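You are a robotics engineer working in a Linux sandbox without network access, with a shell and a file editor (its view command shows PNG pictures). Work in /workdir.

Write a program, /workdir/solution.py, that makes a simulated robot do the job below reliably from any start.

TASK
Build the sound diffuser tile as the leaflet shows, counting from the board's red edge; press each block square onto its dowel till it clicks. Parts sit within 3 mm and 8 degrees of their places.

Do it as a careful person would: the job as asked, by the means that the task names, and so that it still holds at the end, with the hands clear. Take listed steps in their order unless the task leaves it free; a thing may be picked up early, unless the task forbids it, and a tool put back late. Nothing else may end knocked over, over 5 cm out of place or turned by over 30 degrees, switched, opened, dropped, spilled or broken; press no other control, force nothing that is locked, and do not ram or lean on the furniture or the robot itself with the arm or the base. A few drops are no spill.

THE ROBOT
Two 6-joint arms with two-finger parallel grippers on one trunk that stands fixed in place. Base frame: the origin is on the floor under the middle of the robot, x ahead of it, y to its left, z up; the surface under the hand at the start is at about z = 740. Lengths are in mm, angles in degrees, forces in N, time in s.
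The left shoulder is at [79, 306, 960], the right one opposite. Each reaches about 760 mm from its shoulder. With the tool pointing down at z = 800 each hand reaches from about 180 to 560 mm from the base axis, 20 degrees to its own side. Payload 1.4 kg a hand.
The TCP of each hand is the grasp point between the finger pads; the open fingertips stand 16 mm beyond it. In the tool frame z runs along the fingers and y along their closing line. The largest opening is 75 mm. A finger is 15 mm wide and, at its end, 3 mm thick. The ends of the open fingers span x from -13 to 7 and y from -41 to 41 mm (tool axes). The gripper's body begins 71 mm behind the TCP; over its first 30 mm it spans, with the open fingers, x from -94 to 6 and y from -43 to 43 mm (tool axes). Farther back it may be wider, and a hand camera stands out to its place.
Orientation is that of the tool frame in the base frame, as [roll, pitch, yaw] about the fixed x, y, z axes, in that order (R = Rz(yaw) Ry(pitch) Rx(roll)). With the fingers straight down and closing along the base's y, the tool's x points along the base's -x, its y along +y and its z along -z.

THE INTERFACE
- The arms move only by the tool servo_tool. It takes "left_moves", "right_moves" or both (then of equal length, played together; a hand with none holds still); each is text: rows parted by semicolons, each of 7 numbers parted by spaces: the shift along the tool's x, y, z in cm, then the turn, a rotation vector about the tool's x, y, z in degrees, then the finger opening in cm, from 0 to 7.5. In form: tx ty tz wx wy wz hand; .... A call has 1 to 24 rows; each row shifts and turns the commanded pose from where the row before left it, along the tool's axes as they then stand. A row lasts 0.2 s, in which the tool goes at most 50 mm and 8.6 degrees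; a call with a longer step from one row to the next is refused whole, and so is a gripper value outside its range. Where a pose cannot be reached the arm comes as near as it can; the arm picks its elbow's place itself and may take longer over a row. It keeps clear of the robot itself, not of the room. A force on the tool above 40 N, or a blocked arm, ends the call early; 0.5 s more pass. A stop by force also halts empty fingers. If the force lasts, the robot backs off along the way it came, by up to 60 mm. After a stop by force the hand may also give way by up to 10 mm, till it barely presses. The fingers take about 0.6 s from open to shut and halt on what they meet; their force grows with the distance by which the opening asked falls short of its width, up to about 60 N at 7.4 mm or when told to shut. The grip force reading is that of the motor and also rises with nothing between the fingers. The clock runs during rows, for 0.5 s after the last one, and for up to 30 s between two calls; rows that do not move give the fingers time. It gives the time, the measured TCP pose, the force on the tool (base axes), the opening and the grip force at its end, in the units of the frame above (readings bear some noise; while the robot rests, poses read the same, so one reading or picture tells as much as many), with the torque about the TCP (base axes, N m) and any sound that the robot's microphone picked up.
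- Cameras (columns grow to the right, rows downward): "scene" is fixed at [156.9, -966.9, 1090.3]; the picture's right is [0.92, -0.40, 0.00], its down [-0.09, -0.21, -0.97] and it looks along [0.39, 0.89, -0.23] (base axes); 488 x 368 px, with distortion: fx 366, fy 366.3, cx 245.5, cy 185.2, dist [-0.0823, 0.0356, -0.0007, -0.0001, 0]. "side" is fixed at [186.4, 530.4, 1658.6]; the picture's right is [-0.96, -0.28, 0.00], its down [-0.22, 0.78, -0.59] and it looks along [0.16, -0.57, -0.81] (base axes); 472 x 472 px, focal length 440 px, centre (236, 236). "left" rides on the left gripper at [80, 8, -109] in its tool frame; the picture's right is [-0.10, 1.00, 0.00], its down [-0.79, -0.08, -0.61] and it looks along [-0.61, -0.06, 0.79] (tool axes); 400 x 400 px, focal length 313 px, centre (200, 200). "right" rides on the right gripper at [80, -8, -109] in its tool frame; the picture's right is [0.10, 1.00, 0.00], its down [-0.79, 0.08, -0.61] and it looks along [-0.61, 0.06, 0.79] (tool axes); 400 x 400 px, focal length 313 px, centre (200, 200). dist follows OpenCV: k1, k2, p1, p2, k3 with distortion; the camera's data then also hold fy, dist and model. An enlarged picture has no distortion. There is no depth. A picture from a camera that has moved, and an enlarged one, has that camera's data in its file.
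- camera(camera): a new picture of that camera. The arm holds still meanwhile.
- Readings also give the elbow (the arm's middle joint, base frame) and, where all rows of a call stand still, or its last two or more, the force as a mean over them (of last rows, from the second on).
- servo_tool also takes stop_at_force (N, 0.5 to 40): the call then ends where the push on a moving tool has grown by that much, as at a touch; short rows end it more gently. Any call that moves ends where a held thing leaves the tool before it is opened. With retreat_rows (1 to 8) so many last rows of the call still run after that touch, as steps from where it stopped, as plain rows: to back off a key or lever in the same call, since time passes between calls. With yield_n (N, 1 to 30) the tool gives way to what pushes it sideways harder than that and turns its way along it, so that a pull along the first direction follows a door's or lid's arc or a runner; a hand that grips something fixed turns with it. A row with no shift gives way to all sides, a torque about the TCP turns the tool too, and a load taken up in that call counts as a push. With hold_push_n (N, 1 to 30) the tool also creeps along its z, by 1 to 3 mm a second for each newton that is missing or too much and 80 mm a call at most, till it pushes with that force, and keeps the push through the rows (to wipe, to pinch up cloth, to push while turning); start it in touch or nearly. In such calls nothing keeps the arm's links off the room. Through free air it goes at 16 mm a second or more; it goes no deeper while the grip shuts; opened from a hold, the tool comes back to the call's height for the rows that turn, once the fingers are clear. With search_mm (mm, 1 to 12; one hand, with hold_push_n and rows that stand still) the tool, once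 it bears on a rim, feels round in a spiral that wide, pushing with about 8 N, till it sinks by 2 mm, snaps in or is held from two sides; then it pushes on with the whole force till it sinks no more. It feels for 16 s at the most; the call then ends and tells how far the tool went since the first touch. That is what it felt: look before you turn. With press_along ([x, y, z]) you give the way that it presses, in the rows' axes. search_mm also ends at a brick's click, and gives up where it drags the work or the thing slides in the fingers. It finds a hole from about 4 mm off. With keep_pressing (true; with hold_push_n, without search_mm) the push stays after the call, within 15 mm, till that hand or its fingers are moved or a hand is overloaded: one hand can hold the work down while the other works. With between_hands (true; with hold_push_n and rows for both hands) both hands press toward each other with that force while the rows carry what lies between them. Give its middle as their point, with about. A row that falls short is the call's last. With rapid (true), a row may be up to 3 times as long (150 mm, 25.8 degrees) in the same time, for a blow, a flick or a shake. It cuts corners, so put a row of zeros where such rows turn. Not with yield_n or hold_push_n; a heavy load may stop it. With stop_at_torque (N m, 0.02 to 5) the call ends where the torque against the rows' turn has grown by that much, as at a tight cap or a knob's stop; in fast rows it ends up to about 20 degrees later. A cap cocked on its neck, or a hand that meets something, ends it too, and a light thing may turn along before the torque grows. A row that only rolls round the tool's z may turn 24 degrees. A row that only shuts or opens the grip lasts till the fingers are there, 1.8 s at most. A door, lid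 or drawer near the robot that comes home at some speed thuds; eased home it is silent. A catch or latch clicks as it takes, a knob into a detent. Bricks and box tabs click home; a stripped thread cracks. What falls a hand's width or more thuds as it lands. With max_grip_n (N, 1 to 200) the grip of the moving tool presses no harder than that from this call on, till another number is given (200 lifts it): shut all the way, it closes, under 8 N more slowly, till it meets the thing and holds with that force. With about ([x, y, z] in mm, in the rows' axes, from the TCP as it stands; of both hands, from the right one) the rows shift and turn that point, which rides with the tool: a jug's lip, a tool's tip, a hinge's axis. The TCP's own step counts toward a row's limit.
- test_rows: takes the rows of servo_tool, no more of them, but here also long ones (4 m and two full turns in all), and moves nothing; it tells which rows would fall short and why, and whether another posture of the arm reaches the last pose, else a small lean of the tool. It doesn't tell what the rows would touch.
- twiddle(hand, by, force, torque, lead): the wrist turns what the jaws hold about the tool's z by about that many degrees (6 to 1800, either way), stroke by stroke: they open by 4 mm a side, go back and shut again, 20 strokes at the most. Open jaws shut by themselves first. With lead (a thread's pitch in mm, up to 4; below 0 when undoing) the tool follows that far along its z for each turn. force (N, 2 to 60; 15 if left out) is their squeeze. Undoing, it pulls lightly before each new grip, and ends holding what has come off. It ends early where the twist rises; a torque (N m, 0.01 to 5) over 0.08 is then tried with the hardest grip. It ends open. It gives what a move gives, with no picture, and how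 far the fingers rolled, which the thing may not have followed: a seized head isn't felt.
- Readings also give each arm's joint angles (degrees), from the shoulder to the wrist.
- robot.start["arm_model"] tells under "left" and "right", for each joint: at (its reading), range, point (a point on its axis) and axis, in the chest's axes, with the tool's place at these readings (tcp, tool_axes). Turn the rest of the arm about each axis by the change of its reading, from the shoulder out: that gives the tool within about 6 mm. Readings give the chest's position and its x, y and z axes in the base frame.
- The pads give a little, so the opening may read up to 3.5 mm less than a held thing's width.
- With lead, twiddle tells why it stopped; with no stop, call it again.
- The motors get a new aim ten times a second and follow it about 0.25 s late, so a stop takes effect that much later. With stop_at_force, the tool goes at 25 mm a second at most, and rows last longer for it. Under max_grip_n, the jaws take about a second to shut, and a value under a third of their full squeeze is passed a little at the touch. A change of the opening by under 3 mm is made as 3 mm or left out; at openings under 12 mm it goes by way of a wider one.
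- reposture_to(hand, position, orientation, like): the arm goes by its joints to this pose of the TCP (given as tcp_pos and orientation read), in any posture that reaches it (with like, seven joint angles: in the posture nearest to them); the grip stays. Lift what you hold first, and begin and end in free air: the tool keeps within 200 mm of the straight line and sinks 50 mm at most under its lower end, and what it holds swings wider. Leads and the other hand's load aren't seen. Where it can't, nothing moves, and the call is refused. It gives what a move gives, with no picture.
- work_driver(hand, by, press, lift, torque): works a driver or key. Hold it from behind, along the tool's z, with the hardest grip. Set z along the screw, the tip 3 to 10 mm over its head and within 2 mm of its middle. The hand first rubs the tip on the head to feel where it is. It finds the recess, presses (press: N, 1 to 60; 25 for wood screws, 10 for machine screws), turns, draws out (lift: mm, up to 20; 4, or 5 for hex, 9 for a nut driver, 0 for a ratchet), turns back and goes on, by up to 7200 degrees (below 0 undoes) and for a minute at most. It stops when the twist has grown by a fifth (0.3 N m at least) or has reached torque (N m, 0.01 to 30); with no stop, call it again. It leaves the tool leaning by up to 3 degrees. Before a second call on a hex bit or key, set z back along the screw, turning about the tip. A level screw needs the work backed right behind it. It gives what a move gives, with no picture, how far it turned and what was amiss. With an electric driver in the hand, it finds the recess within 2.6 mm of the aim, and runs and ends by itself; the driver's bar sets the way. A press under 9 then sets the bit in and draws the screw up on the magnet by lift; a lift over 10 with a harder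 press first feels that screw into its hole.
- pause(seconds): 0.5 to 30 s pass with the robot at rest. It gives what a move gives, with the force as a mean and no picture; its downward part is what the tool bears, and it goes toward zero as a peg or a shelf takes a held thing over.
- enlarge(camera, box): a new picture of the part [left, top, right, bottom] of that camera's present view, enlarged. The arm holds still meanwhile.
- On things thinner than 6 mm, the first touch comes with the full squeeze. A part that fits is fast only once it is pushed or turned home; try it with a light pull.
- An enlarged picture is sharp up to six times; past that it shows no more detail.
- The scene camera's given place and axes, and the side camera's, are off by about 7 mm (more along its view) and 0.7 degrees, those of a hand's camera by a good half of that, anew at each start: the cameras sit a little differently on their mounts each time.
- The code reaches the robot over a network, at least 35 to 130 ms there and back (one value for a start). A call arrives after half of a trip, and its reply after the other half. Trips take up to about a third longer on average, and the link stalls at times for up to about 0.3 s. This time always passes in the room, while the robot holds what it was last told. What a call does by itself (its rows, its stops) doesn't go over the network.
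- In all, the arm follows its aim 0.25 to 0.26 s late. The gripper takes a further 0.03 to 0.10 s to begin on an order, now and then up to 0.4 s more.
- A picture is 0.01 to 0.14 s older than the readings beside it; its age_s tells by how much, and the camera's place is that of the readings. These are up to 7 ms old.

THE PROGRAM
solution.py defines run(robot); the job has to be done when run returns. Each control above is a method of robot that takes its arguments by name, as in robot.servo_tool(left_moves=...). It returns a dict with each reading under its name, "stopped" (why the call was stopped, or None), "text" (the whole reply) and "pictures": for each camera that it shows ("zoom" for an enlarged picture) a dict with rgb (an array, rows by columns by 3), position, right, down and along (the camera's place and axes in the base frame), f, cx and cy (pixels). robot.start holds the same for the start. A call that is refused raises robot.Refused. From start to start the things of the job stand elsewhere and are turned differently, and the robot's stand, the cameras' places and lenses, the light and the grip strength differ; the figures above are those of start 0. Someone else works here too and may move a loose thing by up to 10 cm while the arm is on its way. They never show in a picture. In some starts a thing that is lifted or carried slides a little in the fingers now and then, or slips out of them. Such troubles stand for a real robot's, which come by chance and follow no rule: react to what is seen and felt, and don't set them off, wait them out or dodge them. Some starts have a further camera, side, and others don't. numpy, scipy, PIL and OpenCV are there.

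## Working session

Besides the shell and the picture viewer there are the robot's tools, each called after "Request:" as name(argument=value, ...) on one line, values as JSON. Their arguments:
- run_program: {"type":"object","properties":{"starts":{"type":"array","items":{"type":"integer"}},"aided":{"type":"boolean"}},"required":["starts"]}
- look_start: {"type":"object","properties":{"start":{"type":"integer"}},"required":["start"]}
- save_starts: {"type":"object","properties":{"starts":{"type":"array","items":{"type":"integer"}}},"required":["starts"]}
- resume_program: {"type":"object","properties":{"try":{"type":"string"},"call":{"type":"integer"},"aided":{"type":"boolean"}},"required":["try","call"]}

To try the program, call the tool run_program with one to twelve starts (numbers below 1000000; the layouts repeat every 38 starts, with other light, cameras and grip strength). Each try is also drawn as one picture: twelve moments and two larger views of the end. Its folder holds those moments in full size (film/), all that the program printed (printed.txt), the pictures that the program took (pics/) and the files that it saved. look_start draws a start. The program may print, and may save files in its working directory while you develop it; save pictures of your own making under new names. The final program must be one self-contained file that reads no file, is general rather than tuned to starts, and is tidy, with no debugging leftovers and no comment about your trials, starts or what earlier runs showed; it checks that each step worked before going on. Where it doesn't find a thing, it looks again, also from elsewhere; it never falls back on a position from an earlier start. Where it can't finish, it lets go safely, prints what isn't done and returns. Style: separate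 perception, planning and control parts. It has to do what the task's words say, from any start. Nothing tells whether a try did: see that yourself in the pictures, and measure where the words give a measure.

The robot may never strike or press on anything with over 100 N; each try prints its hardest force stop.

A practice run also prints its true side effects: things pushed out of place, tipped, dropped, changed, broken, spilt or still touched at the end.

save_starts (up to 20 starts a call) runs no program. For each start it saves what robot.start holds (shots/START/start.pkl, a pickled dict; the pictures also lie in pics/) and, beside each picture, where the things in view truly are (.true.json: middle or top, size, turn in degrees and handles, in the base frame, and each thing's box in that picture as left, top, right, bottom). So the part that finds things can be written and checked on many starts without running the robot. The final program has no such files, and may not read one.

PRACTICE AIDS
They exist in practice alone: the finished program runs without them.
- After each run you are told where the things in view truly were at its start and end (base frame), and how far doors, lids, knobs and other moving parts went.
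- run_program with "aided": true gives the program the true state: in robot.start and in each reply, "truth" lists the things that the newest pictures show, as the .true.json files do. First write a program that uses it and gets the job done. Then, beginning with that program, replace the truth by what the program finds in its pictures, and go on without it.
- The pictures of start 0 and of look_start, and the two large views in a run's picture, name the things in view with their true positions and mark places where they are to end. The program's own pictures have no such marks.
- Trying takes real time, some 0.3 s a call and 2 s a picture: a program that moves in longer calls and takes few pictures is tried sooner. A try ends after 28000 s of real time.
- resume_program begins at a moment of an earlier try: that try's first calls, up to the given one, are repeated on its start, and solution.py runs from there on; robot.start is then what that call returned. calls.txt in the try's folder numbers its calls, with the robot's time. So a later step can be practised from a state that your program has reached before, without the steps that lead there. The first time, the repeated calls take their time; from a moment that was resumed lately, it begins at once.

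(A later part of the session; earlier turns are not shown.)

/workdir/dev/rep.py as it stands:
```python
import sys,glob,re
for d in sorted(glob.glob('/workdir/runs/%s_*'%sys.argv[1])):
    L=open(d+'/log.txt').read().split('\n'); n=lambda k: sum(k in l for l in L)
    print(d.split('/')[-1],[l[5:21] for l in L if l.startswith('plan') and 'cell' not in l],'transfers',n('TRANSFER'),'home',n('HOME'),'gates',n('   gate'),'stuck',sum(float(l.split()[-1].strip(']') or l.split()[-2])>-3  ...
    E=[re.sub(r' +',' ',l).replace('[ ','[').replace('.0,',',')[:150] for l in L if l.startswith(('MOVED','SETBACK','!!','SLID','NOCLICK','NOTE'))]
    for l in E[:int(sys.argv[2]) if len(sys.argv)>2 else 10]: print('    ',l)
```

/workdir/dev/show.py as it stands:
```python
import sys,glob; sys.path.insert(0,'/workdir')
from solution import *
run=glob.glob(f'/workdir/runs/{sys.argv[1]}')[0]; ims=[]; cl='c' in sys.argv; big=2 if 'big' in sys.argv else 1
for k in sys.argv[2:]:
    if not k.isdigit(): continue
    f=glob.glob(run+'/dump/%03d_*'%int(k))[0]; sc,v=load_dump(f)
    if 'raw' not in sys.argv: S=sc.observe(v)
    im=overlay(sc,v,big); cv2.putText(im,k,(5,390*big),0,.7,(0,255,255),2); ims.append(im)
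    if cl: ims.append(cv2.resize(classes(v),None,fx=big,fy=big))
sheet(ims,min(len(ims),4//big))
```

Request:
run_program(starts=[16,17,27,31,32,33,34,35,36,37,40,42], aided=true)

```text
start 16: the program ran to its end; ended at 903 s after 483 calls; force stops 0; side effects: none; picture: runs/030_start16/film.png
truly, at the start (base frame, mm): dowel board middle [365.0, -24.0, 756.0], turned -91.0 degrees; purple block middle [356.0, 190.0, 780.0], turned -159.0 degrees; beige block middle [212.0, 53.0, 755.0], turned 27.0 degrees; grey block middle [440.0, -234.0, 792.0], turned 40.0 degrees; orange block middle [346.0, -191.0, 767.0], turned -157.0 degrees; beige block middle [276.0, -180.0, 755.0], turned 174.0 degrees; grey block middle [481.0, 245.0, 792.0], turned -23.0 degrees; orange block middle [239.0, 246.0, 767.0], turned 106.0 degrees; purple block middle [308.0, -346.0, 780.0], turned -10.0 degrees; orange block middle [451.0, 183.0, 767.0], turned 166.0 degrees; purple block middle [450.0, 120.0, 780.0], turned -95.0 degrees; beige block middle [224.0, -246.0, 755.0], turned 118.0 degrees; grey block middle [493.0, -337.0, 792.0], turned -24.0 degrees; orange block middle [322.0, -280.0, 767.0], turned -45.0 degrees; beige block middle [339.0, 125.0, 755.0], turned -75.0 degrees; grey block middle [375.0, 259.0, 792.0], turned 86.0 degrees
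truly, at the end (base frame, mm): dowel board middle [365.0, -24.0, 756.0], turned -91.0 degrees; purple block middle [344.0, -44.0, 800.0], turned -92.0 degrees; beige block middle [343.0, -84.0, 775.0], turned 89.0 degrees; grey block middle [457.0, -175.0, 766.0], turned -39.0 degrees; orange block middle [423.0, -85.0, 788.0], turned 179.0 degrees; beige block middle [386.0, 35.0, 775.0], turned -91.0 degrees; grey block middle [385.0, -5.0, 813.0], turned 179.0 degrees; orange block middle [346.0, 36.0, 788.0], turned 178.0 degrees; purple block middle [383.0, -85.0, 800.0], turned -2.0 degrees; orange block middle [305.0, -3.0, 788.0], turned 179.0 degrees; purple block middle [426.0, 35.0, 800.0], turned 179.0 degrees; beige block middle [304.0, -43.0, 775.0], turned -91.0 degrees; grey block middle [424.0, -45.0, 813.0], turned -2.0 degrees; orange block middle [384.0, -45.0, 788.0], turned -1.0 degrees; beige block middle [425.0, -5.0, 775.0], turned -92.0 degrees; grey block middle [306.0, 37.0, 813.0], turned -1.0 degrees
Not finished: no grey block can be brought to the board. Without a block, counting from the red edge: row 4 column 4.

start 17: the program ran to its end; ended at 848 s after 447 calls; force stops 0; side effects: none; picture: runs/030_start17/film.png
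truly, at the start (base frame, mm): dowel board middle [468.0, 11.0, 756.0], turned -88.0 degrees; purple block middle [314.0, 22.0, 780.0], turned 90.0 degrees; beige block middle [559.0, 277.0, 755.0], turned -57.0 degrees; grey block middle [485.0, -171.0, 792.0], turned -121.0 degrees; orange block middle [408.0, -169.0, 767.0], turned 124.0 degrees; beige block middle [385.0, -272.0, 755.0], turned 175.0 degrees; grey block middle [455.0, 231.0, 792.0], turned -119.0 degrees; orange block middle [509.0, 164.0, 767.0], turned 116.0 degrees; purple block middle [531.0, -320.0, 780.0], turned 170.0 degrees; orange block middle [385.0, 219.0, 767.0], turned 48.0 degrees; purple block middle [660.0, 281.0, 780.0], turned -47.0 degrees; beige block middle [319.0, -254.0, 755.0], turned -95.0 degrees; grey block middle [463.0, -237.0, 792.0], turned -114.0 degrees; orange block middle [315.0, -44.0, 767.0], turned 142.0 degrees; beige block middle [315.0, 129.0, 755.0], turned -20.0 degrees; grey block middle [347.0, 288.0, 792.0], turned 0.0 degrees
truly, at the end (base frame, mm): dowel board middle [467.0, 10.0, 756.0], turned -89.0 degrees; purple block middle [314.0, 22.0, 780.0], turned 90.0 degrees; beige block middle [526.0, 32.0, 775.0], turned 1.0 degrees; grey block middle [485.0, -171.0, 792.0], turned -121.0 degrees; orange block middle [325.0, -256.0, 767.0], turned -49.0 degrees; beige block middle [407.0, -11.0, 775.0], turned 1.0 degrees; grey block middle [455.0, 231.0, 792.0], turned -119.0 degrees; orange block middle [487.0, -9.0, 788.0], turned 91.0 degrees; purple block middle [531.0, -320.0, 780.0], turned 170.0 degrees; orange block middle [406.0, 29.0, 788.0], turned 91.0 degrees; purple block middle [660.0, 281.0, 780.0], turned -47.0 degrees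; beige block middle [448.0, -50.0, 775.0], turned -89.0 degrees; grey block middle [463.0, -237.0, 792.0], turned -114.0 degrees; orange block middle [445.0, 70.0, 788.0], turned -89.0 degrees; beige block middle [485.0, 71.0, 775.0], turned -179.0 degrees; grey block middle [347.0, 288.0, 792.0], turned 0.0 degrees
Not finished: too many steps went wrong. Without a block, counting from the red edge: row 1 column 1, row 1 column 3, row 1 column 4, row 2 column 2, row 2 column 4, row 3 column 3, row 4 column 1, row 4 column 4.

start 27: the program ran to its end; ended at 1002 s after 522 calls; force stops 0; side effects: none; picture: runs/030_start27/film.png
truly, at the start (base frame, mm): dowel board middle [406.0, -30.0, 756.0], turned -91.0 degrees; purple block middle [456.0, 243.0, 780.0], turned 104.0 degrees; beige block middle [262.0, -40.0, 755.0], turned -31.0 degrees; grey block middle [382.0, -318.0, 792.0], turned -110.0 degrees; orange block middle [301.0, -235.0, 767.0], turned -88.0 degrees; beige block middle [393.0, -216.0, 755.0], turned 10.0 degrees; grey block middle [330.0, 126.0, 792.0], turned 10.0 degrees; orange block middle [261.0, 42.0, 767.0], turned -151.0 degrees; purple block middle [499.0, -191.0, 780.0], turned -106.0 degrees; orange block middle [494.0, 168.0, 767.0], turned -45.0 degrees; purple block middle [319.0, 195.0, 780.0], turned -104.0 degrees; beige block middle [300.0, -326.0, 755.0], turned -80.0 degrees; grey block middle [458.0, -286.0, 792.0], turned 92.0 degrees; orange block middle [572.0, -336.0, 767.0], turned -4.0 degrees; beige block middle [393.0, 125.0, 755.0], turned -151.0 degrees; grey block middle [610.0, 239.0, 792.0], turned -149.0 degrees
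truly, at the end (base frame, mm): dowel board middle [406.0, -31.0, 756.0], turned -91.0 degrees; purple block middle [386.0, -50.0, 800.0], turned 89.0 degrees; beige block middle [466.0, -11.0, 775.0], turned 89.0 degrees; grey block middle [466.0, -51.0, 813.0], turned -90.0 degrees; orange block middle [465.0, -91.0, 788.0], turned -90.0 degrees; beige block middle [427.0, 29.0, 775.0], turned 89.0 degrees; grey block middle [347.0, 30.0, 813.0], turned -92.0 degrees; orange block middle [346.0, -10.0, 788.0], turned 178.0 degrees; purple block middle [425.0, -91.0, 800.0], turned -1.0 degrees; orange block middle [387.0, 30.0, 788.0], turned -1.0 degrees; purple block middle [467.0, 29.0, 800.0], turned 90.0 degrees; beige block middle [346.0, -50.0, 775.0], turned 90.0 degrees; grey block middle [426.0, -11.0, 813.0], turned 89.0 degrees; orange block middle [426.0, -51.0, 788.0], turned 90.0 degrees; beige block middle [385.0, -90.0, 775.0], turned 179.0 degrees; grey block middle [345.0, -90.0, 813.0], turned 88.0 degrees
The tile is built: every block clicked onto its dowel.

start 31: the program ran to its end; ended at 967 s after 520 calls; force stops 0; side effects: none; picture: runs/030_start31/film.png
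truly, at the start (base frame, mm): dowel board middle [415.0, -40.0, 756.0], turned -90.0 degrees; purple block middle [591.0, 225.0, 780.0], turned 33.0 degrees; beige block middle [251.0, 49.0, 755.0], turned 142.0 degrees; grey block middle [495.0, -348.0, 792.0], turned -58.0 degrees; orange block middle [308.0, -245.0, 767.0], turned -137.0 degrees; beige block middle [295.0, -178.0, 755.0], turned -76.0 degrees; grey block middle [333.0, 108.0, 792.0], turned -93.0 degrees; orange block middle [300.0, 171.0, 767.0], turned 140.0 degrees; purple block middle [659.0, -295.0, 780.0], turned -140.0 degrees; orange block middle [301.0, 249.0, 767.0], turned 18.0 degrees; purple block middle [453.0, 105.0, 780.0], turned 41.0 degrees; beige block middle [255.0, -83.0, 755.0], turned -165.0 degrees; grey block middle [386.0, -301.0, 792.0], turned -148.0 degrees; orange block middle [460.0, -243.0, 767.0], turned -123.0 degrees; beige block middle [472.0, 233.0, 755.0], turned -32.0 degrees; grey block middle [378.0, 205.0, 792.0], turned 175.0 degrees
truly, at the end (base frame, mm): dowel board middle [415.0, -40.0, 756.0], turned -90.0 degrees; purple block middle [395.0, -60.0, 800.0], turned 90.0 degrees; beige block middle [395.0, -100.0, 775.0], turned 90.0 degrees; grey block middle [435.0, -20.0, 813.0], turned -90.0 degrees; orange block middle [475.0, -101.0, 788.0], turned -90.0 degrees; beige block middle [435.0, 20.0, 775.0], turned -91.0 degrees; grey block middle [355.0, 20.0, 813.0], turned 180.0 degrees; orange block middle [355.0, -20.0, 788.0], turned 89.0 degrees; purple block middle [435.0, -100.0, 800.0], turned -90.0 degrees; orange block middle [395.0, 20.0, 788.0], turned -91.0 degrees; purple block middle [475.0, 19.0, 800.0], turned 0.0 degrees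; beige block middle [475.0, -21.0, 775.0], turned 90.0 degrees; grey block middle [475.0, -61.0, 813.0], turned 180.0 degrees; orange block middle [435.0, -60.0, 788.0], turned -91.0 degrees; beige block middle [355.0, -60.0, 775.0], turned 0.0 degrees; grey block middle [355.0, -100.0, 813.0], turned 89.0 degrees
The tile is built: every block clicked onto its dowel.

start 32: the program ran to its end; ended at 1085 s after 538 calls; force stops 0; side effects: none; picture: runs/030_start32/film.png
truly, at the start (base frame, mm): dowel board middle [456.0, -85.0, 756.0], turned -95.0 degrees; purple block middle [427.0, 142.0, 780.0], turned 156.0 degrees; beige block middle [300.0, -18.0, 755.0], turned 125.0 degrees; grey block middle [362.0, -307.0, 792.0], turned -59.0 degrees; orange block middle [664.0, -359.0, 767.0], turned 74.0 degrees; beige block middle [508.0, -348.0, 755.0], turned -68.0 degrees; grey block middle [532.0, 74.0, 792.0], turned -120.0 degrees; orange block middle [343.0, 119.0, 767.0], turned -93.0 degrees; purple block middle [302.0, -160.0, 780.0], turned -74.0 degrees; orange block middle [704.0, 184.0, 767.0], turned -127.0 degrees; purple block middle [434.0, 66.0, 780.0], turned -104.0 degrees; beige block middle [335.0, -229.0, 755.0], turned -83.0 degrees; grey block middle [526.0, -267.0, 792.0], turned 134.0 degrees; orange block middle [441.0, -249.0, 767.0], turned -118.0 degrees; beige block middle [503.0, 158.0, 755.0], turned 126.0 degrees; grey block middle [334.0, 177.0, 792.0], turned 167.0 degrees
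truly, at the end (base frame, mm): dowel board middle [455.0, -85.0, 756.0], turned -95.0 degrees; purple block middle [520.0, -30.0, 800.0], turned 175.0 degrees; beige block middle [480.0, -27.0, 775.0], turned 175.0 degrees; grey block middle [513.0, -110.0, 813.0], turned -5.0 degrees; orange block middle [397.0, -60.0, 788.0], turned 84.0 degrees; beige block middle [517.0, -70.0, 775.0], turned 85.0 degrees; grey block middle [401.0, -20.0, 813.0], turned 174.0 degrees; orange block middle [440.0, -24.0, 788.0], turned -5.0 degrees; purple block middle [470.0, -147.0, 800.0], turned -95.0 degrees; orange block middle [474.0, -107.0, 788.0], turned -95.0 degrees; purple block middle [434.0, -104.0, 800.0], turned 175.0 degrees; beige block middle [430.0, -143.0, 775.0], turned 85.0 degrees; grey block middle [477.0, -67.0, 813.0], turned 175.0 degrees; orange block middle [510.0, -150.0, 788.0], turned -95.0 degrees; beige block middle [394.0, -100.0, 775.0], turned 85.0 degrees; grey block middle [391.0, -140.0, 813.0], turned 175.0 degrees
The tile is built: every block clicked onto its dowel.

start 33: the program ran to its end; ended at 975 s after 542 calls; force stops 0; side effects: none; picture: runs/030_start33/film.png
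truly, at the start (base frame, mm): dowel board middle [470.0, -119.0, 756.0], turned -88.0 degrees; purple block middle [324.0, -43.0, 780.0], turned -149.0 degrees; beige block middle [348.0, -261.0, 755.0], turned 88.0 degrees; grey block middle [378.0, -461.0, 792.0], turned 21.0 degrees; orange block middle [303.0, -433.0, 767.0], turned 99.0 degrees; beige block middle [384.0, -370.0, 755.0], turned 130.0 degrees; grey block middle [305.0, 126.0, 792.0], turned -150.0 degrees; orange block middle [490.0, 139.0, 767.0], turned 131.0 degrees; purple block middle [446.0, -316.0, 780.0], turned 91.0 degrees; orange block middle [406.0, 63.0, 767.0], turned -95.0 degrees; purple block middle [477.0, 54.0, 780.0], turned -145.0 degrees; beige block middle [292.0, -329.0, 755.0], turned 88.0 degrees; grey block middle [524.0, -407.0, 792.0], turned -128.0 degrees; orange block middle [535.0, -315.0, 767.0], turned 137.0 degrees; beige block middle [375.0, 123.0, 755.0], turned 107.0 degrees; grey block middle [613.0, 142.0, 792.0], turned 147.0 degrees
truly, at the end (base frame, mm): dowel board middle [470.0, -120.0, 756.0], turned -88.0 degrees; purple block middle [451.0, -141.0, 800.0], turned -89.0 degrees; beige block middle [529.0, -98.0, 775.0], turned 92.0 degrees; grey block middle [412.0, -182.0, 813.0], turned -88.0 degrees; orange block middle [491.0, -139.0, 788.0], turned -177.0 degrees; beige block middle [411.0, -142.0, 775.0], turned -178.0 degrees; grey block middle [489.0, -99.0, 813.0], turned -88.0 degrees; orange block middle [448.0, -61.0, 788.0], turned 92.0 degrees; purple block middle [492.0, -179.0, 800.0], turned 92.0 degrees; orange block middle [532.0, -178.0, 788.0], turned 3.0 degrees; purple block middle [528.0, -58.0, 800.0], turned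 -178.0 degrees; beige block middle [488.0, -59.0, 775.0], turned 92.0 degrees; grey block middle [531.0, -138.0, 813.0], turned -177.0 degrees; orange block middle [409.0, -102.0, 788.0], turned 2.0 degrees; beige block middle [452.0, -181.0, 775.0], turned 2.0 degrees; grey block middle [408.0, -62.0, 813.0], turned -178.0 degrees
The tile is built: every block clicked onto its dowel.

start 34: the program ran to its end; ended at 892 s after 493 calls; force stops 0; side effects: none; picture: runs/030_start34/film.png
truly, at the start (base frame, mm): dowel board middle [415.0, -40.0, 756.0], turned -90.0 degrees; purple block middle [302.0, 210.0, 780.0], turned 77.0 degrees; beige block middle [247.0, 0.0, 755.0], turned -28.0 degrees; grey block middle [339.0, -226.0, 792.0], turned 98.0 degrees; orange block middle [481.0, -271.0, 767.0], turned -57.0 degrees; beige block middle [468.0, -349.0, 755.0], turned -64.0 degrees; grey block middle [545.0, 198.0, 792.0], turned -9.0 degrees; orange block middle [369.0, 201.0, 767.0], turned -5.0 degrees; purple block middle [374.0, -297.0, 780.0], turned -45.0 degrees; orange block middle [264.0, 94.0, 767.0], turned -74.0 degrees; purple block middle [454.0, 204.0, 780.0], turned 18.0 degrees; beige block middle [339.0, -368.0, 755.0], turned -106.0 degrees; grey block middle [461.0, -204.0, 792.0], turned 175.0 degrees; orange block middle [266.0, -174.0, 767.0], turned -74.0 degrees; beige block middle [380.0, 131.0, 755.0], turned -172.0 degrees; grey block middle [445.0, 281.0, 792.0], turned -44.0 degrees
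truly, at the end (base frame, mm): dowel board middle [415.0, -40.0, 756.0], turned -90.0 degrees; purple block middle [395.0, -60.0, 800.0], turned -180.0 degrees; beige block middle [475.0, -20.0, 775.0], turned 0.0 degrees; grey block middle [475.0, -60.0, 813.0], turned 90.0 degrees; orange block middle [435.0, -60.0, 788.0], turned 90.0 degrees; beige block middle [435.0, 20.0, 775.0], turned 90.0 degrees; grey block middle [355.0, -100.0, 813.0], turned -91.0 degrees; orange block middle [395.0, 20.0, 788.0], turned 0.0 degrees; purple block middle [435.0, -100.0, 800.0], turned 0.0 degrees; orange block middle [355.0, -20.0, 788.0], turned -90.0 degrees; purple block middle [475.0, 20.0, 800.0], turned 90.0 degrees; beige block middle [395.0, -100.0, 775.0], turned -1.0 degrees; grey block middle [435.0, -20.0, 813.0], turned 179.0 degrees; orange block middle [475.0, -100.0, 788.0], turned -90.0 degrees; beige block middle [355.0, -60.0, 775.0], turned -90.0 degrees; grey block middle [355.0, 20.0, 813.0], turned 180.0 degrees
The tile is built: every block clicked onto its dowel.

start 35: the program ran to its end; ended at 826 s after 414 calls; force stops 0; side effects: none; picture: runs/030_start35/film.png
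truly, at the start (base frame, mm): dowel board middle [376.0, -43.0, 756.0], turned -88.0 degrees; purple block middle [441.0, 197.0, 780.0], turned -166.0 degrees; beige block middle [206.0, 185.0, 755.0], turned -74.0 degrees; grey block middle [551.0, -216.0, 792.0], turned -60.0 degrees; orange block middle [221.0, -280.0, 767.0], turned 80.0 degrees; beige block middle [413.0, -331.0, 755.0], turned 47.0 degrees; grey block middle [316.0, 101.0, 792.0], turned -99.0 degrees; orange block middle [237.0, 246.0, 767.0], turned 104.0 degrees; purple block middle [243.0, -213.0, 780.0], turned -41.0 degrees; orange block middle [297.0, 171.0, 767.0], turned 148.0 degrees; purple block middle [429.0, 111.0, 780.0], turned 17.0 degrees; beige block middle [301.0, -324.0, 755.0], turned 98.0 degrees; grey block middle [483.0, -310.0, 792.0], turned 49.0 degrees; orange block middle [195.0, 80.0, 767.0], turned -8.0 degrees; beige block middle [423.0, -219.0, 755.0], turned 99.0 degrees; grey block middle [316.0, 267.0, 792.0], turned -168.0 degrees
truly, at the end (base frame, mm): dowel board middle [376.0, -43.0, 756.0], turned -88.0 degrees; purple block middle [441.0, 197.0, 780.0], turned -166.0 degrees; beige block middle [316.0, -66.0, 775.0], turned 2.0 degrees; grey block middle [551.0, -216.0, 792.0], turned -60.0 degrees; orange block middle [221.0, -280.0, 767.0], turned 80.0 degrees; beige block middle [358.0, -104.0, 775.0], turned 93.0 degrees; grey block middle [316.0, 101.0, 792.0], turned -99.0 degrees; orange block middle [353.0, 16.0, 788.0], turned 92.0 degrees; purple block middle [243.0, -213.0, 780.0], turned -41.0 degrees; orange block middle [438.0, -101.0, 788.0], turned -178.0 degrees; purple block middle [429.0, 111.0, 780.0], turned 17.0 degrees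; beige block middle [393.0, 17.0, 775.0], turned 1.0 degrees; grey block middle [483.0, -310.0, 792.0], turned 49.0 degrees; orange block middle [396.0, -63.0, 788.0], turned 92.0 degrees; beige block middle [435.0, -21.0, 775.0], turned -177.0 degrees; grey block middle [354.0, 236.0, 792.0], turned 180.0 degrees
Not finished: too many steps went wrong. Without a block, counting from the red edge: row 1 column 1, row 1 column 3, row 2 column 2, row 2 column 4, row 3 column 3, row 4 column 1, row 4 column 2, row 4 column 4.

start 36: the program ran to its end; ended at 977 s after 523 calls; force stops 0; side effects: none; picture: runs/030_start36/film.png
truly, at the start (base frame, mm): dowel board middle [481.0, 7.0, 756.0], turned -91.0 degrees; purple block middle [424.0, 182.0, 780.0], turned -144.0 degrees; beige block middle [390.0, 267.0, 755.0], turned 133.0 degrees; grey block middle [323.0, -156.0, 792.0], turned 21.0 degrees; orange block middle [452.0, -234.0, 767.0], turned -131.0 degrees; beige block middle [537.0, -225.0, 755.0], turned 49.0 degrees; grey block middle [312.0, 294.0, 792.0], turned -67.0 degrees; orange block middle [488.0, 310.0, 767.0], turned 41.0 degrees; purple block middle [372.0, -286.0, 780.0], turned -168.0 degrees; orange block middle [525.0, 150.0, 767.0], turned 164.0 degrees; purple block middle [328.0, 67.0, 780.0], turned -122.0 degrees; beige block middle [307.0, -218.0, 755.0], turned -170.0 degrees; grey block middle [416.0, -155.0, 792.0], turned -22.0 degrees; orange block middle [711.0, -256.0, 767.0], turned -127.0 degrees; beige block middle [492.0, 221.0, 755.0], turned 123.0 degrees; grey block middle [561.0, 264.0, 792.0], turned -122.0 degrees
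truly, at the end (base frame, mm): dowel board middle [478.0, 8.0, 756.0], turned -91.0 degrees; purple block middle [458.0, -12.0, 800.0], turned 180.0 degrees; beige block middle [499.0, 68.0, 775.0], turned 89.0 degrees; grey block middle [418.0, -51.0, 813.0], turned -1.0 degrees; orange block middle [538.0, -53.0, 788.0], turned 179.0 degrees; beige block middle [458.0, -52.0, 775.0], turned 88.0 degrees; grey block middle [419.0, 69.0, 813.0], turned 178.0 degrees; orange block middle [498.0, -12.0, 788.0], turned 0.0 degrees; purple block middle [498.0, -52.0, 800.0], turned 179.0 degrees; orange block middle [459.0, 68.0, 788.0], turned 89.0 degrees; purple block middle [539.0, 67.0, 800.0], turned -1.0 degrees; beige block middle [418.0, -11.0, 775.0], turned -1.0 degrees; grey block middle [538.0, -13.0, 813.0], turned -1.0 degrees; orange block middle [419.0, 29.0, 788.0], turned 178.0 degrees; beige block middle [539.0, 27.0, 775.0], turned 88.0 degrees; grey block middle [499.0, 28.0, 813.0], turned 90.0 degrees
The tile is built: every block clicked onto its dowel.

start 37: the program ran to its end; ended at 975 s after 528 calls; force stops 0; side effects: none; picture: runs/030_start37/film.png
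truly, at the start (base frame, mm): dowel board middle [515.0, -40.0, 756.0], turned -90.0 degrees; purple block middle [493.0, 178.0, 780.0], turned -148.0 degrees; beige block middle [418.0, 275.0, 755.0], turned -53.0 degrees; grey block middle [344.0, -139.0, 792.0], turned -3.0 degrees; orange block middle [572.0, -297.0, 767.0], turned -52.0 degrees; beige block middle [496.0, -283.0, 755.0], turned 153.0 degrees; grey block middle [550.0, 110.0, 792.0], turned -166.0 degrees; orange block middle [415.0, 167.0, 767.0], turned -9.0 degrees; purple block middle [492.0, -198.0, 780.0], turned 153.0 degrees; orange block middle [348.0, 231.0, 767.0], turned 175.0 degrees; purple block middle [606.0, 239.0, 780.0], turned 43.0 degrees; beige block middle [426.0, 106.0, 755.0], turned 173.0 degrees; grey block middle [582.0, -206.0, 792.0], turned 81.0 degrees; orange block middle [370.0, -25.0, 767.0], turned -74.0 degrees; beige block middle [359.0, 58.0, 755.0], turned -41.0 degrees; grey block middle [709.0, 230.0, 792.0], turned -155.0 degrees
truly, at the end (base frame, mm): dowel board middle [512.0, -40.0, 756.0], turned -90.0 degrees; purple block middle [492.0, -60.0, 800.0], turned 180.0 degrees; beige block middle [532.0, 20.0, 775.0], turned 0.0 degrees; grey block middle [532.0, -20.0, 813.0], turned 0.0 degrees; orange block middle [532.0, -60.0, 788.0], turned -90.0 degrees; beige block middle [572.0, -20.0, 775.0], turned 90.0 degrees; grey block middle [452.0, 20.0, 813.0], turned 90.0 degrees; orange block middle [452.0, -20.0, 788.0], turned -91.0 degrees; purple block middle [533.0, -100.0, 800.0], turned 180.0 degrees; orange block middle [492.0, 20.0, 788.0], turned 180.0 degrees; purple block middle [572.0, 20.0, 800.0], turned 90.0 degrees;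 beige block middle [452.0, -60.0, 775.0], turned -180.0 degrees; grey block middle [572.0, -60.0, 813.0], turned 90.0 degrees; orange block middle [573.0, -100.0, 788.0], turned -90.0 degrees; beige block middle [493.0, -100.0, 775.0], turned 0.0 degrees; grey block middle [453.0, -100.0, 813.0], turned 89.0 degrees
The tile is built: every block clicked onto its dowel.

start 40: the program ran to its end; ended at 917 s after 504 calls; force stops 0; side effects: none; picture: runs/030_start40/film.png
truly, at the start (base frame, mm): dowel board middle [415.0, -40.0, 756.0], turned -90.0 degrees; purple block middle [317.0, 214.0, 780.0], turned -138.0 degrees; beige block middle [337.0, 116.0, 755.0], turned 113.0 degrees; grey block middle [349.0, -205.0, 792.0], turned 112.0 degrees; orange block middle [265.0, -235.0, 767.0], turned 134.0 degrees; beige block middle [325.0, -322.0, 755.0], turned 134.0 degrees; grey block middle [384.0, 232.0, 792.0], turned -92.0 degrees; orange block middle [446.0, 123.0, 767.0], turned -41.0 degrees; purple block middle [244.0, -341.0, 780.0], turned 28.0 degrees; orange block middle [476.0, 235.0, 767.0], turned -4.0 degrees; purple block middle [244.0, -47.0, 780.0], turned 39.0 degrees; beige block middle [483.0, -216.0, 755.0], turned -31.0 degrees; grey block middle [393.0, -270.0, 792.0], turned 109.0 degrees; orange block middle [269.0, 64.0, 767.0], turned -45.0 degrees; beige block middle [265.0, 287.0, 755.0], turned -134.0 degrees; grey block middle [548.0, 212.0, 792.0], turned 139.0 degrees
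truly, at the end (base frame, mm): dowel board middle [415.0, -40.0, 756.0], turned -90.0 degrees; purple block middle [395.0, -60.0, 800.0], turned -180.0 degrees; beige block middle [475.0, -20.0, 775.0], turned 90.0 degrees; grey block middle [475.0, -60.0, 813.0], turned 90.0 degrees; orange block middle [435.0, -60.0, 788.0], turned -90.0 degrees; beige block middle [395.0, -100.0, 775.0], turned 89.0 degrees; grey block middle [355.0, -100.0, 813.0], turned 179.0 degrees; orange block middle [395.0, 20.0, 788.0], turned -90.0 degrees; purple block middle [435.0, -100.0, 800.0], turned 90.0 degrees; orange block middle [355.0, -20.0, 788.0], turned 179.0 degrees; purple block middle [475.0, 20.0, 800.0], turned 91.0 degrees; beige block middle [435.0, 20.0, 775.0], turned 0.0 degrees; grey block middle [435.0, -20.0, 813.0], turned -90.0 degrees; orange block middle [475.0, -100.0, 788.0], turned -89.0 degrees; beige block middle [355.0, -60.0, 775.0], turned -90.0 degrees; grey block middle [355.0, 20.0, 813.0], turned 90.0 degrees
The tile is built: every block clicked onto its dowel.

start 42: the program ran to its end; ended at 1055 s after 550 calls; force stops 0; side effects: none; picture: runs/030_start42/film.png
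truly, at the start (base frame, mm): dowel board middle [465.0, -140.0, 756.0], turned -90.0 degrees; purple block middle [509.0, 92.0, 780.0], turned -91.0 degrees; beige block middle [416.0, 5.0, 755.0], turned -71.0 degrees; grey block middle [472.0, -329.0, 792.0], turned 44.0 degrees; orange block middle [328.0, -469.0, 767.0], turned 138.0 degrees; beige block middle [617.0, -431.0, 755.0], turned 91.0 degrees; grey block middle [520.0, 30.0, 792.0], turned -111.0 degrees; orange block middle [462.0, 162.0, 767.0], turned -119.0 degrees; purple block middle [324.0, -245.0, 780.0], turned -176.0 degrees; orange block middle [316.0, -127.0, 767.0], turned 126.0 degrees; purple block middle [417.0, 92.0, 780.0], turned 120.0 degrees; beige block middle [362.0, -341.0, 755.0], turned 164.0 degrees; grey block middle [431.0, -407.0, 792.0], turned -160.0 degrees; orange block middle [547.0, -361.0, 767.0], turned 26.0 degrees; beige block middle [650.0, 154.0, 755.0], turned 66.0 degrees; grey block middle [322.0, 33.0, 792.0], turned -29.0 degrees
truly, at the end (base frame, mm): dowel board middle [465.0, -140.0, 756.0], turned -90.0 degrees; purple block middle [445.0, -161.0, 800.0], turned -90.0 degrees; beige block middle [484.0, -80.0, 775.0], turned 0.0 degrees; grey block middle [525.0, -160.0, 813.0], turned 1.0 degrees; orange block middle [525.0, -200.0, 788.0], turned 180.0 degrees; beige block middle [445.0, -201.0, 775.0], turned 90.0 degrees; grey block middle [404.0, -81.0, 813.0], turned 179.0 degrees; orange block middle [405.0, -121.0, 788.0], turned 179.0 degrees; purple block middle [524.0, -80.0, 800.0], turned -179.0 degrees; orange block middle [444.0, -81.0, 788.0], turned 90.0 degrees; purple block middle [485.0, -200.0, 800.0], turned 179.0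 degrees; beige block middle [525.0, -120.0, 775.0], turned -180.0 degrees; grey block middle [485.0, -120.0, 813.0], turned -90.0 degrees; orange block middle [485.0, -160.0, 788.0], turned 180.0 degrees; beige block middle [405.0, -161.0, 775.0], turned 180.0 degrees; grey block middle [405.0, -201.0, 813.0], turned 180.0 degrees
The tile is built: every block clicked onto its dowel.
```

```bash
cd /workdir; python3 dev/rep.py 030 9; grep -h "^plan" runs/030*/log.txt | cut -c1-80 | grep -v True
```

```text
030_start16 ['pbgobgopo-pbgobg'] transfers 15 home 14 gates 21 stuck 0 thread 14 0 press 15 doubt 18
     SLID 35 96 [-0.6 -0.1 -2.8] [-0.1 -4.1 -0.4]
     SLID 64 213 [0.1 -0.8 -1.7] [2.7 0.3 0. ]
     SLID 76 270 [1.7 -0.1 -5.6] [0. -2.1 -0.1]
     SLID 84 302 [0.6 0.2 -5.1] [0.1 -1.6 -0.1]
     SLID 85 307 [0.5 -0. -2.6] [0. -1.8 -0.1]
     SLID 89 331 [0.1 -1. -1.9] [-2.4 -0. -0.2]
     MOVED 363 674.4 grey block [474, -190, 785.0] 26.0 61
     !! 363 674.4 stopped in row 6 (right hand): the held thing left the tool; the commanded pose is now the measured one ['stopped in row 6 (right hand): 
     MOVED 364 675.2 grey block [457, -175, 766.0] -39.0 90
030_start17 ['pbgobgopo-pbgobg'] transfers 12 home 7 gates 6 stuck 0 thread 7 0 press 7 doubt 155
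     SLID 44 140 [-0. -1.2 -3. ] [-0.7 0.4 -0.2]
     MOVED 164 339.8 orange block [499, -99, 858.0] 91.0 6
     SLID 50 165 [-0.1 0.9 -3.2] [-0.2 0.1 -0.1]
     SETBACK 394.1 188 the board isn't where it was
     MOVED 197 408.8 orange block [523, -57, 874.0] 1.0 0
     SETBACK 408.8 198 the board isn't where it was
     MOVED 207 425.4 orange block [515, -62, 865.0] 1.0 3
     SETBACK 425.4 208 the board isn't where it was
     MOVED 217 441.2 orange block [522, -60, 870.0] 1.0 1
030_start27 ['pbgobgopo-pbgobg'] transfers 17 home 15 gates 23 stuck 0 thread 15 0 press 15 doubt 14
     MOVED 115 250.2 beige block [271, -288, 755.0] -82.0 0
     SETBACK 250.2 116 the beige block isn't under the fingers
     SETBACK 314.3 148 the beige block isn't where it was
     SLID 79 283 [0.1 -0.2 -5. ] [-2.8 -0.3 0.5]
     SLID 121 465 [1. -0.1 -6. ] [0. -0.7 0.4]
030_start31 ['pbgobgopo-pbgobg'] transfers 16 home 15 gates 24 stuck 1 thread 15 0 press 16 doubt 16
     SLID 39 118 [-0.1 1.1 -3.5] [2.1 0.1 -0.3]
     SLID 50 171 [3.4 -0.1 -9.3] [0.8 10.8 0.7]
     SLID 56 201 [1.2 -0. -4.6] [0.3 -3.7 -0.3]
030_start32 ['pbgobgopo-pbgobg'] transfers 17 home 15 gates 23 stuck 0 thread 15 0 press 15 doubt 12
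     SLID 61 220 [-0. -2.8 -0.2] [-1.4 -0.4 0. ]
     SLID 64 236 [0.8 0.1 -2.4] [0. -0.5 -0.1]
     SLID 71 265 [0.4 -2.6 1.2] [-0.8 -0.6 -0.2]
     SLID 77 291 [-0.1 0. -2.7] [0.3 2.3 -0.2]
030_start33 ['pbgobgopo-pbgobg'] transfers 18 home 15 gates 24 stuck 1 thread 15 0 press 15 doubt 15
     MOVED 110 203.4 beige block [351, -298, 755.0] 127.0 0
     SETBACK 203.4 111 the beige block isn't under the fingers
     SETBACK 212.2 117 the beige block isn't where it was
030_start34 ['pbgobgopo-pbgobg'] transfers 15 home 15 gates 23 stuck 0 thread 15 0 press 15 doubt 7
030_start35 ['pbgobgopo-pbgobg'] transfers 25 home 7 gates 5 stuck 0 thread 8 2 press 7 doubt 26
     SLID 33 88 [0. 3. 0.1] [-0.8 -0. -0.1]
     SETBACK 294.0 148 the beige block isn't under the fingers
     SETBACK 303.6 155 the beige block isn't under the fingers
     SETBACK 316.3 162 the beige block isn't under the fingers
     SETBACK 330.9 169 the beige block isn't under the fingers
     SETBACK 350.5 176 the beige block isn't under the fingers
     SETBACK 369.1 183 the beige block isn't under the fingers
     SETBACK 388.4 190 the beige block isn't under the fingers
     SETBACK 407.8 197 the beige block isn't under the fingers
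030_start36 ['pbgobgopo-pbgobg'] transfers 16 home 15 gates 23 stuck 0 thread 15 0 press 15 doubt 14
     SLID 68 257 [3. 0. 0.4] [0.5 -0.6 0.1]
     !! 417 792.5 stopped in row 10 (left hand): the arm was blocked; the commanded pose is now the measured one ['stopped in row 10 (left hand): the arm w
030_start37 ['pbgobgopo-pbgobg'] transfers 16 home 15 gates 23 stuck 0 thread 15 0 press 15 doubt 11
     !! 289 528.2 stopped in row 10 (left hand): the arm was blocked; the commanded pose is now the measured one ['stopped in row 10 (left hand): the arm w
     !! 397 720.9 stopped in row 10 (right hand): the arm was blocked; the commanded pose is now the measured one ['stopped in row 10 (right hand): the arm
030_start40 ['pbgobgopo-pbgobg'] transfers 16 home 15 gates 24 stuck 1 thread 15 0 press 15 doubt 4
030_start42 ['pbgobgopo-pbgobg'] transfers 17 home 15 gates 25 stuck 2 thread 15 0 press 15 doubt 24
plan cell (3, 3) [0.  0.  5.1 4.9]
plan pbgobgopo-pbgobg [634.1 -37.9 872.3] False
plan cell (3, 2) [7.8 0.  0.  4.7]
```

```bash
cd /workdir; sed -n '/TRANSFER 2[78]/,$p' runs/030_start35/log.txt | grep -v "^   settle\|^   sight" | cut -c1-170 | head -30; echo ...; grep -v "^   settle\|^   sight" runs/030_start35/log.txt | tail -22 | cut -c1-170
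```

```text
TRANSFER 285.9 143 beige block [207.8 185.4] left [15.8  0. ] [217. -81.] [-0.  0.]
   see 46 call 148 BAD grey None [318.1 102.7 792.5] 2547 0.05 17 0.29 ([316.0, 101.0, 792.0], 0)
   see 46 call 148 BAD beige None [207.8 185.3 755. ] 1701 0.07 15 0.27 ([206.0, 185.0, 755.0], 0)
SETBACK 294.0 148 the beige block isn't under the fingers
TRANSFER 296.9 150 beige block [207.8 185.3] left [15.7  0. ] [217. -81.] [-0.  0.]
   see 48 call 155 BAD grey None [318.1 102.7 792.5] 2142 0.03 17 0.24 ([316.0, 101.0, 792.0], 0)
   see 48 call 155 BAD beige None [207.7 185.3 755. ] 1800 0.06 15 0.27 ([206.0, 185.0, 755.0], 0)
SETBACK 303.6 155 the beige block isn't under the fingers
TRANSFER 306.8 157 beige block [207.7 185.3] left [15.7  0. ] [217. -81.] [-0.  0.]
   see 50 call 162 BAD grey None [318.2 102.7 792.5] 2160 0.02 17 0.24 ([316.0, 101.0, 792.0], 0)
   see 50 call 162 BAD beige None [207.7 185.3 755. ] 1692 0.02 15 0.13 ([206.0, 185.0, 755.0], 0)
SETBACK 316.3 162 the beige block isn't under the fingers
TRANSFER 319.3 164 beige block [207.7 185.3] left [15.6  0. ] [217. -81.] [-0.  0.]
   see 52 call 169 BAD grey None [318.3 102.7 792.5] 1962 0.02 18 0.22 ([316.0, 101.0, 792.0], 0)
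   see 52 call 169 BAD beige None [207.7 185.3 755. ] 1512 0.00 14 0.00 ([206.0, 185.0, 755.0], 0)
SETBACK 330.9 169 the beige block isn't under the fingers
TRANSFER 334.0 171 beige block [207.7 185.3] left [15.6  0. ] [217. -81.] [-0.  0.]
   see 54 call 176 BAD grey None [318.3 102.7 792.5] 2088 0.02 17 0.24 ([316.0, 101.0, 792.0], 0)
   see 54 call 176 BAD beige None [207.7 185.3 755. ] 1692 0.02 15 0.13 ([206.0, 185.0, 755.0], 0)
SETBACK 350.5 176 the beige block isn't under the fingers
TRANSFER 353.6 178 beige block [207.7 185.3] left [15.6  0. ] [217. -81.] [-0.  0.]
   see 56 call 183 BAD grey None [318.4 102.7 792.5] 1980 0.01 17 0.18 ([316.0, 101.0, 792.0], 0)
   see 56 call 183 BAD beige None [207.8 185.4 755. ] 1449 0.00 14 0.00 ([206.0, 185.0, 755.0], 0)
SETBACK 369.1 183 the beige block isn't under the fingers
TRANSFER 372.2 185 beige block [207.8 185.4] left [15.5  0. ] [217. -81.] [-0.  0.]
   see 58 call 190 BAD grey None [318.4 102.6 792.5] 1854 0.02 18 0.17 ([316.0, 101.0, 792.0], 0)
   see 58 call 190 BAD beige None [207.7 185.4 755. ] 1539 0.00 15 0.00 ([206.0, 185.0, 755.0], 0)
SETBACK 388.4 190 the beige block isn't under the fingers
TRANSFER 391.4 192 beige block [207.7 185.4] left [15.5  0. ] [217. -81.] [-0.  0.]
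   see 60 call 197 BAD grey None [318.4 102.6 792.5] 1944 0.02 17 0.24 ([316.0, 101.0, 792.0], 0)
...
   HOME
TRANSFER 737.8 359 orange block [ 376.4 -231.4] right [30.4 15. ] (2, 0) [ 2.4 15. ]
   see 96 call 361 weak Board  [378.2 -42.4 750. ] 11907 0.94 160 0.53 ([376.0, -43.0, 756.0], 0)
   destination tile 341 0.87
   see 100 call 373 BAD beige (2, 3) [ 361.7 -103.7  775. ] 1926 0.22 15 0.47 ([358.0, -104.0, 775.0], 0)
   gate [ 0.  -2.2 30. ] [ 0.5  0.2 -7.4]
load 239 25 [ 1.8  0.1  0.2  0.1 -4.9 -0.1]
SLID 101 378 [ 0.8 -0.1 -1.7] [0.2 2.3 0.4]
   see 101 call 378 BAD beige (2, 3) [ 361.3 -103.9  775. ] 990 0.05 8 0.00 ([358.0, -104.0, 775.0], 0)
   thread 4.0 [-0.7  0.4  3.9]
   pressed 21.0 True [2.3, 0.9, 19.8] [-0.3  0.8  0.1]
   HOME
TRANSFER 786.3 386 orange block [ 224.2 -279.8] right [79.9 22. ] (3, 1) [92.5 22. ]
!! 392 796.7 None ["right hand out of reach, approached as far as the arm can: row 3 (row 3: the arm would meet the robot's body; short by 7.0 mm and 1.0 degrees)"]
SETBACK 797.5 393 the right arm fell short of its aim
TRANSFER 800.1 395 orange block [ 224.1 -279. ] right [79.6 28. ] (3, 1) [92.2 28. ]
!! 401 807.0 None ["right hand out of reach, approached as far as the arm can: row 1 (row 1: the arm would meet the robot's body; short by 6.0 mm and 1.0 degrees)"]
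SETBACK 807.8 402 the right arm fell short of its aim
TRANSFER 810.2 404 orange block [ 224.1 -278.8] right [79.5 15. ] (3, 1) [92.2 15. ]
   see 107 call 409 weak Board  [379.1 -40.4 750. ] 3294 0.94 62 0.50 ([376.0, -43.0, 756.0], 0)
!! 410 817.9 None ["right hand out of reach, approached as far as the arm can: row 3 (row 3: the arm would meet the robot's body; short by 5.0 mm and 1.0 degrees)"]
SETBACK 818.7 411 the right arm fell short of its aim
```

```bash
cd /workdir; grep "^board" runs/030_start17/log.txt; sed -n '/TRANSFER 3[0-9][0-9]\./,/SETBACK 425/p' runs/030_start17/log.txt | cut -c1-150 | head -75
```

```text
board left False 20367 0.96 391 0.93
board left False 34452 0.99 449 0.97
board left False 48699 0.99 497 0.95
board left False 44262 0.99 481 0.93
board left False 42219 0.95 481 0.84
board left True 42219 0.95 481 0.84
board right False 20835 0.40 403 0.07
board right True 17784 0.98 381 0.97
board right False 34857 0.99 435 0.97
board right False 49761 0.99 493 0.94
board right False 43650 0.99 474 0.90
board right False 43200 0.96 478 0.85
board right False 16479 0.76 268 0.21
board right True 19998 0.89 292 0.23
board right False 23238 0.98 366 0.92
board right False 16209 0.99 270 0.94
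board right False 17424 0.91 280 0.26
board right True 18837 0.98 308 0.84
board right False 17280 0.99 276 0.94
board right False 16092 0.99 261 0.93
board right False 15912 0.99 258 0.93
board right False 15588 0.99 257 0.93
board right False 16101 0.99 267 0.91
board right False 16056 0.98 264 0.93
board right False 15993 0.99 266 0.92
board right False 15579 0.98 256 0.91
TRANSFER 320.2 155 orange block [ 382.  -173.4] right [123.8   8. ] (0, 3) [90.7  8. ]
   settle 0 [0.7 0.7 1.5] [-0.2 -0.2 -0.4]
   see 49 call 160 weak Board  [442.7   5.9 750. ] 5616 0.95 46 0.48 ([467.0, 10.0, 756.0], 0)
   see 49 call 160 weak grey None [ 435.6 -242.2  792.5] 12321 0.22 44 0.84 ([463.0, -237.0, 792.0], 0)
   see 49 call 160 weak beige (2, 3) [423.3 -54.5 775. ] 3744 1.00 21 0.38 ([448.0, -50.0, 775.0], 0)
   settle 0 [1.  1.2 0.8] [-0.3 -0.4 -0.3]
MOVED 164 339.8 orange block [499.0, -99.0, 858.0] 91.0 6
SLID 50 165 [-0.1  0.9 -3.2] [-0.2  0.1 -0.1]
   see 50 call 165 BAD Board  [442.7   5.9 750. ] 18504 0.38 218 0.01 ([467.0, 10.0, 756.0], 0)
   see 50 call 165 weak Leaflet  [651.6  -9.2 871.9] 33606 1.00 26 0.04 None
   see 50 call 165 BAD grey None [433.  228.  792.5] 1287 0.12 13 0.08 ([455.0, 231.0, 792.0], 0)
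   see 50 call 165 BAD purple None [289.   20.4 780. ] 1908 0.33 17 0.24 ([314.0, 22.0, 780.0], 0)
   see 50 call 165 weak orange None [485.3 160.  767.5] 837 0.00 16 0.00 ([509.0, 164.0, 767.0], 0)
   see 50 call 165 BAD beige (3, 2) [383.  -14.8 775. ] 2358 0.56 31 0.19 ([407.0, -11.0, 775.0], 0)
   see 50 call 165 weak beige (2, 3) [423.3 -54.5 775. ] 2943 0.83 43 0.37 ([448.0, -50.0, 775.0], 0)
   destination tile 292 0.09
board right False 16479 0.76 268 0.21
board right True 19998 0.89 292 0.23
board right False 23238 0.98 366 0.92
   see 52 call 171 weak Leaflet  [651.6  -9.1 871.9] 32094 1.00 29 0.45 None
   destination tile 193 0.69
   settle 0 [0.4 0.2 0.8] [-0.1 -0.1 -0.3]
TRANSFER 367.5 176 orange block [ 298.6 -257.7] right [90.2 15. ] (0, 3) [ 0.8 15. ]
   see 53 call 178 weak Board  [451.7   7.7 750. ] 3096 0.85 64 0.30 ([467.0, 10.0, 756.0], 0)
   settle 0 [1.2 0.4 0.5] [-0.4 -0.1 -0.2]
   settle 0 [ 0.2 -0.6 -0.3] [-0.1  0.2  0.1]
   destination tile 308 0.88
   see 56 call 188 weak Board  [444.    4.9 750. ] 28872 0.93 260 0.03 ([467.0, 10.0, 756.0], 0)
   see 56 call 188 weak beige (3, 2) [383.9 -15.5 775. ] 3600 0.79 29 0.28 ([407.0, -11.0, 775.0], 0)
   see 56 call 188 weak beige (2, 3) [424.3 -55.3 775. ] 4536 0.97 56 0.38 ([448.0, -50.0, 775.0], 0)
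   sight [ 3.1  3.8 96.9] tile 349 0.11
SETBACK 394.1 188 the board isn't where it was
   see 57 call 192 weak Board  [444.    4.9 750. ] 15552 0.78 180 0.14 ([467.0, 10.0, 756.0], 0)
   see 57 call 192 weak Leaflet  [653.1 -10.4 871.9] 31284 1.00 28 0.04 None
   see 57 call 192 BAD grey None [439.8 235.2 792.5] 1539 0.53 19 0.26 ([455.0, 231.0, 792.0], 0)
   see 57 call 192 BAD purple None [288.1  22.2 780. ] 3681 0.40 33 0.12 ([314.0, 22.0, 780.0], 0)
   see 57 call 192 BAD orange None [287.5 -44.1 767.5] 1062 0.00 10 0.00 ([315.0, -44.0, 767.0], 0)
   see 57 call 192 weak beige (3, 2) [383.9 -15.5 775. ] 1710 0.99 28 0.25 ([407.0, -11.0, 775.0], 0)
   see 57 call 192 weak beige (2, 3) [424.3 -55.3 775. ] 2394 0.99 30 0.23 ([448.0, -50.0, 775.0], 0)
   see 57 call 192 BAD grey None [ 459.  -176.1  792.5] 4878 0.32 27 0.26 ([485.0, -171.0, 792.0], 0)
   destination tile 238 0.16
board right False 16209 0.99 270 0.94
   destination tile 197 0.78
MOVED 197 408.8 orange block [523.0, -57.0, 874.0] 1.0 0
   see 59 call 198 weak Board  [443.5   5.8 750. ] 22707 0.91 246 0.08 ([467.0, 10.0, 756.0], 0)
   see 59 call 198 weak orange None [363.  215.9 767.5] 765 0.00 16 0.06 ([385.0, 219.0, 767.0], 0)
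   see 59 call 198 weak beige (1, 0) [462.6  65.9 775. ] 1854 0.99 20 0.20 ([485.0, 71.0, 775.0], 0)
   see 59 call 198 weak beige (0, 1) [503.4  26.7 775. ] 1665 0.99 19 0.11 ([526.0, 32.0, 775.0], 0)
   see 59 call 198 weak beige (2, 3) [423.9 -54.4 775. ] 2700 0.98 31 0.26 ([448.0, -50.0, 775.0], 0)
   sight [ 22.1  11.4 125.1] tile 331 0.13
SETBACK 408.8 198 the board isn't where it was
   see 60 call 202 BAD Board  [443.5   5.8 750. ] 14031 0.72 157 0.11 ([467.0, 10.0, 756.0], 0)
   see 60 call 202 weak Leaflet  [650.7  -9.4 872.1] 29430 1.00 30 0.00 None
   see 60 call 202 BAD grey None [434.5 231.5 792.5] 1602 0.48 17 0.06 ([455.0, 231.0, 792.0], 0)
   see 60 call 202 BAD purple None [287.7  21.8 780. ] 3843 0.24 34 0.03 ([314.0, 22.0, 780.0], 0)
   see 60 call 202 BAD orange None [287.5 -45.1 767.5] 1296 0.00 12 0.00 ([315.0, -44.0, 767.0], 0)
   see 60 call 202 weak beige (3, 2) [383.6 -14.7 775. ] 1746 0.98 27 0.48 ([407.0, -11.0, 775.0], 0)
   see 60 call 202 weak beige (2, 3) [423.9 -54.4 775. ] 2367 0.99 28 0.39 ([448.0, -50.0, 775.0], 0)
   see 60 call 202 BAD grey None [ 458.9 -176.6  792.5] 6345 0.22 34 0.12 ([485.0, -171.0, 792.0], 0)
   destination tile 212 0.20
board right False 17424 0.91 280 0.26
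board right True 18837 0.98 308 0.84
   see 61 call 206 weak grey None [435.6 229.5 792.5] 1386 0.96 20 0.55 ([455.0, 231.0, 792.0], 0)
   destination tile 197 0.83
MOVED 207 425.4 orange block [515.0, -62.0, 865.0] 1.0 3
   see 62 call 208 BAD Board  [447.4   5.8 750. ] 28422 0.79 267 0.07 ([467.0, 10.0, 756.0], 0)
   see 62 call 208 weak beige (3, 2) [387.6 -14.7 775. ] 3492 0.76 29 0.31 ([407.0, -11.0, 775.0], 0)
   see 62 call 208 weak beige (2, 3) [427.8 -54.4 775. ] 4473 0.97 55 0.24 ([448.0, -50.0, 775.0], 0)
   sight [ 4.9  0.7 99.9] tile 355 0.12
SETBACK 425.4 208 the board isn't where it was
```

```bash
cd /workdir; python3 dev/show.py 030_start35 raw 46 100 101 107; cp view/a.png view/b.png; python3 dev/show.py 030_start17 raw 49 50 52 55 56 57 58 59; python3 -c "
import cv2,numpy as np
cv2.imwrite('/workdir/view/a.png',np.vstack([cv2.imread('/workdir/view/b.png'),cv2.imread('/workdir/view/a.png')]))"
```

```text
(no output)
```

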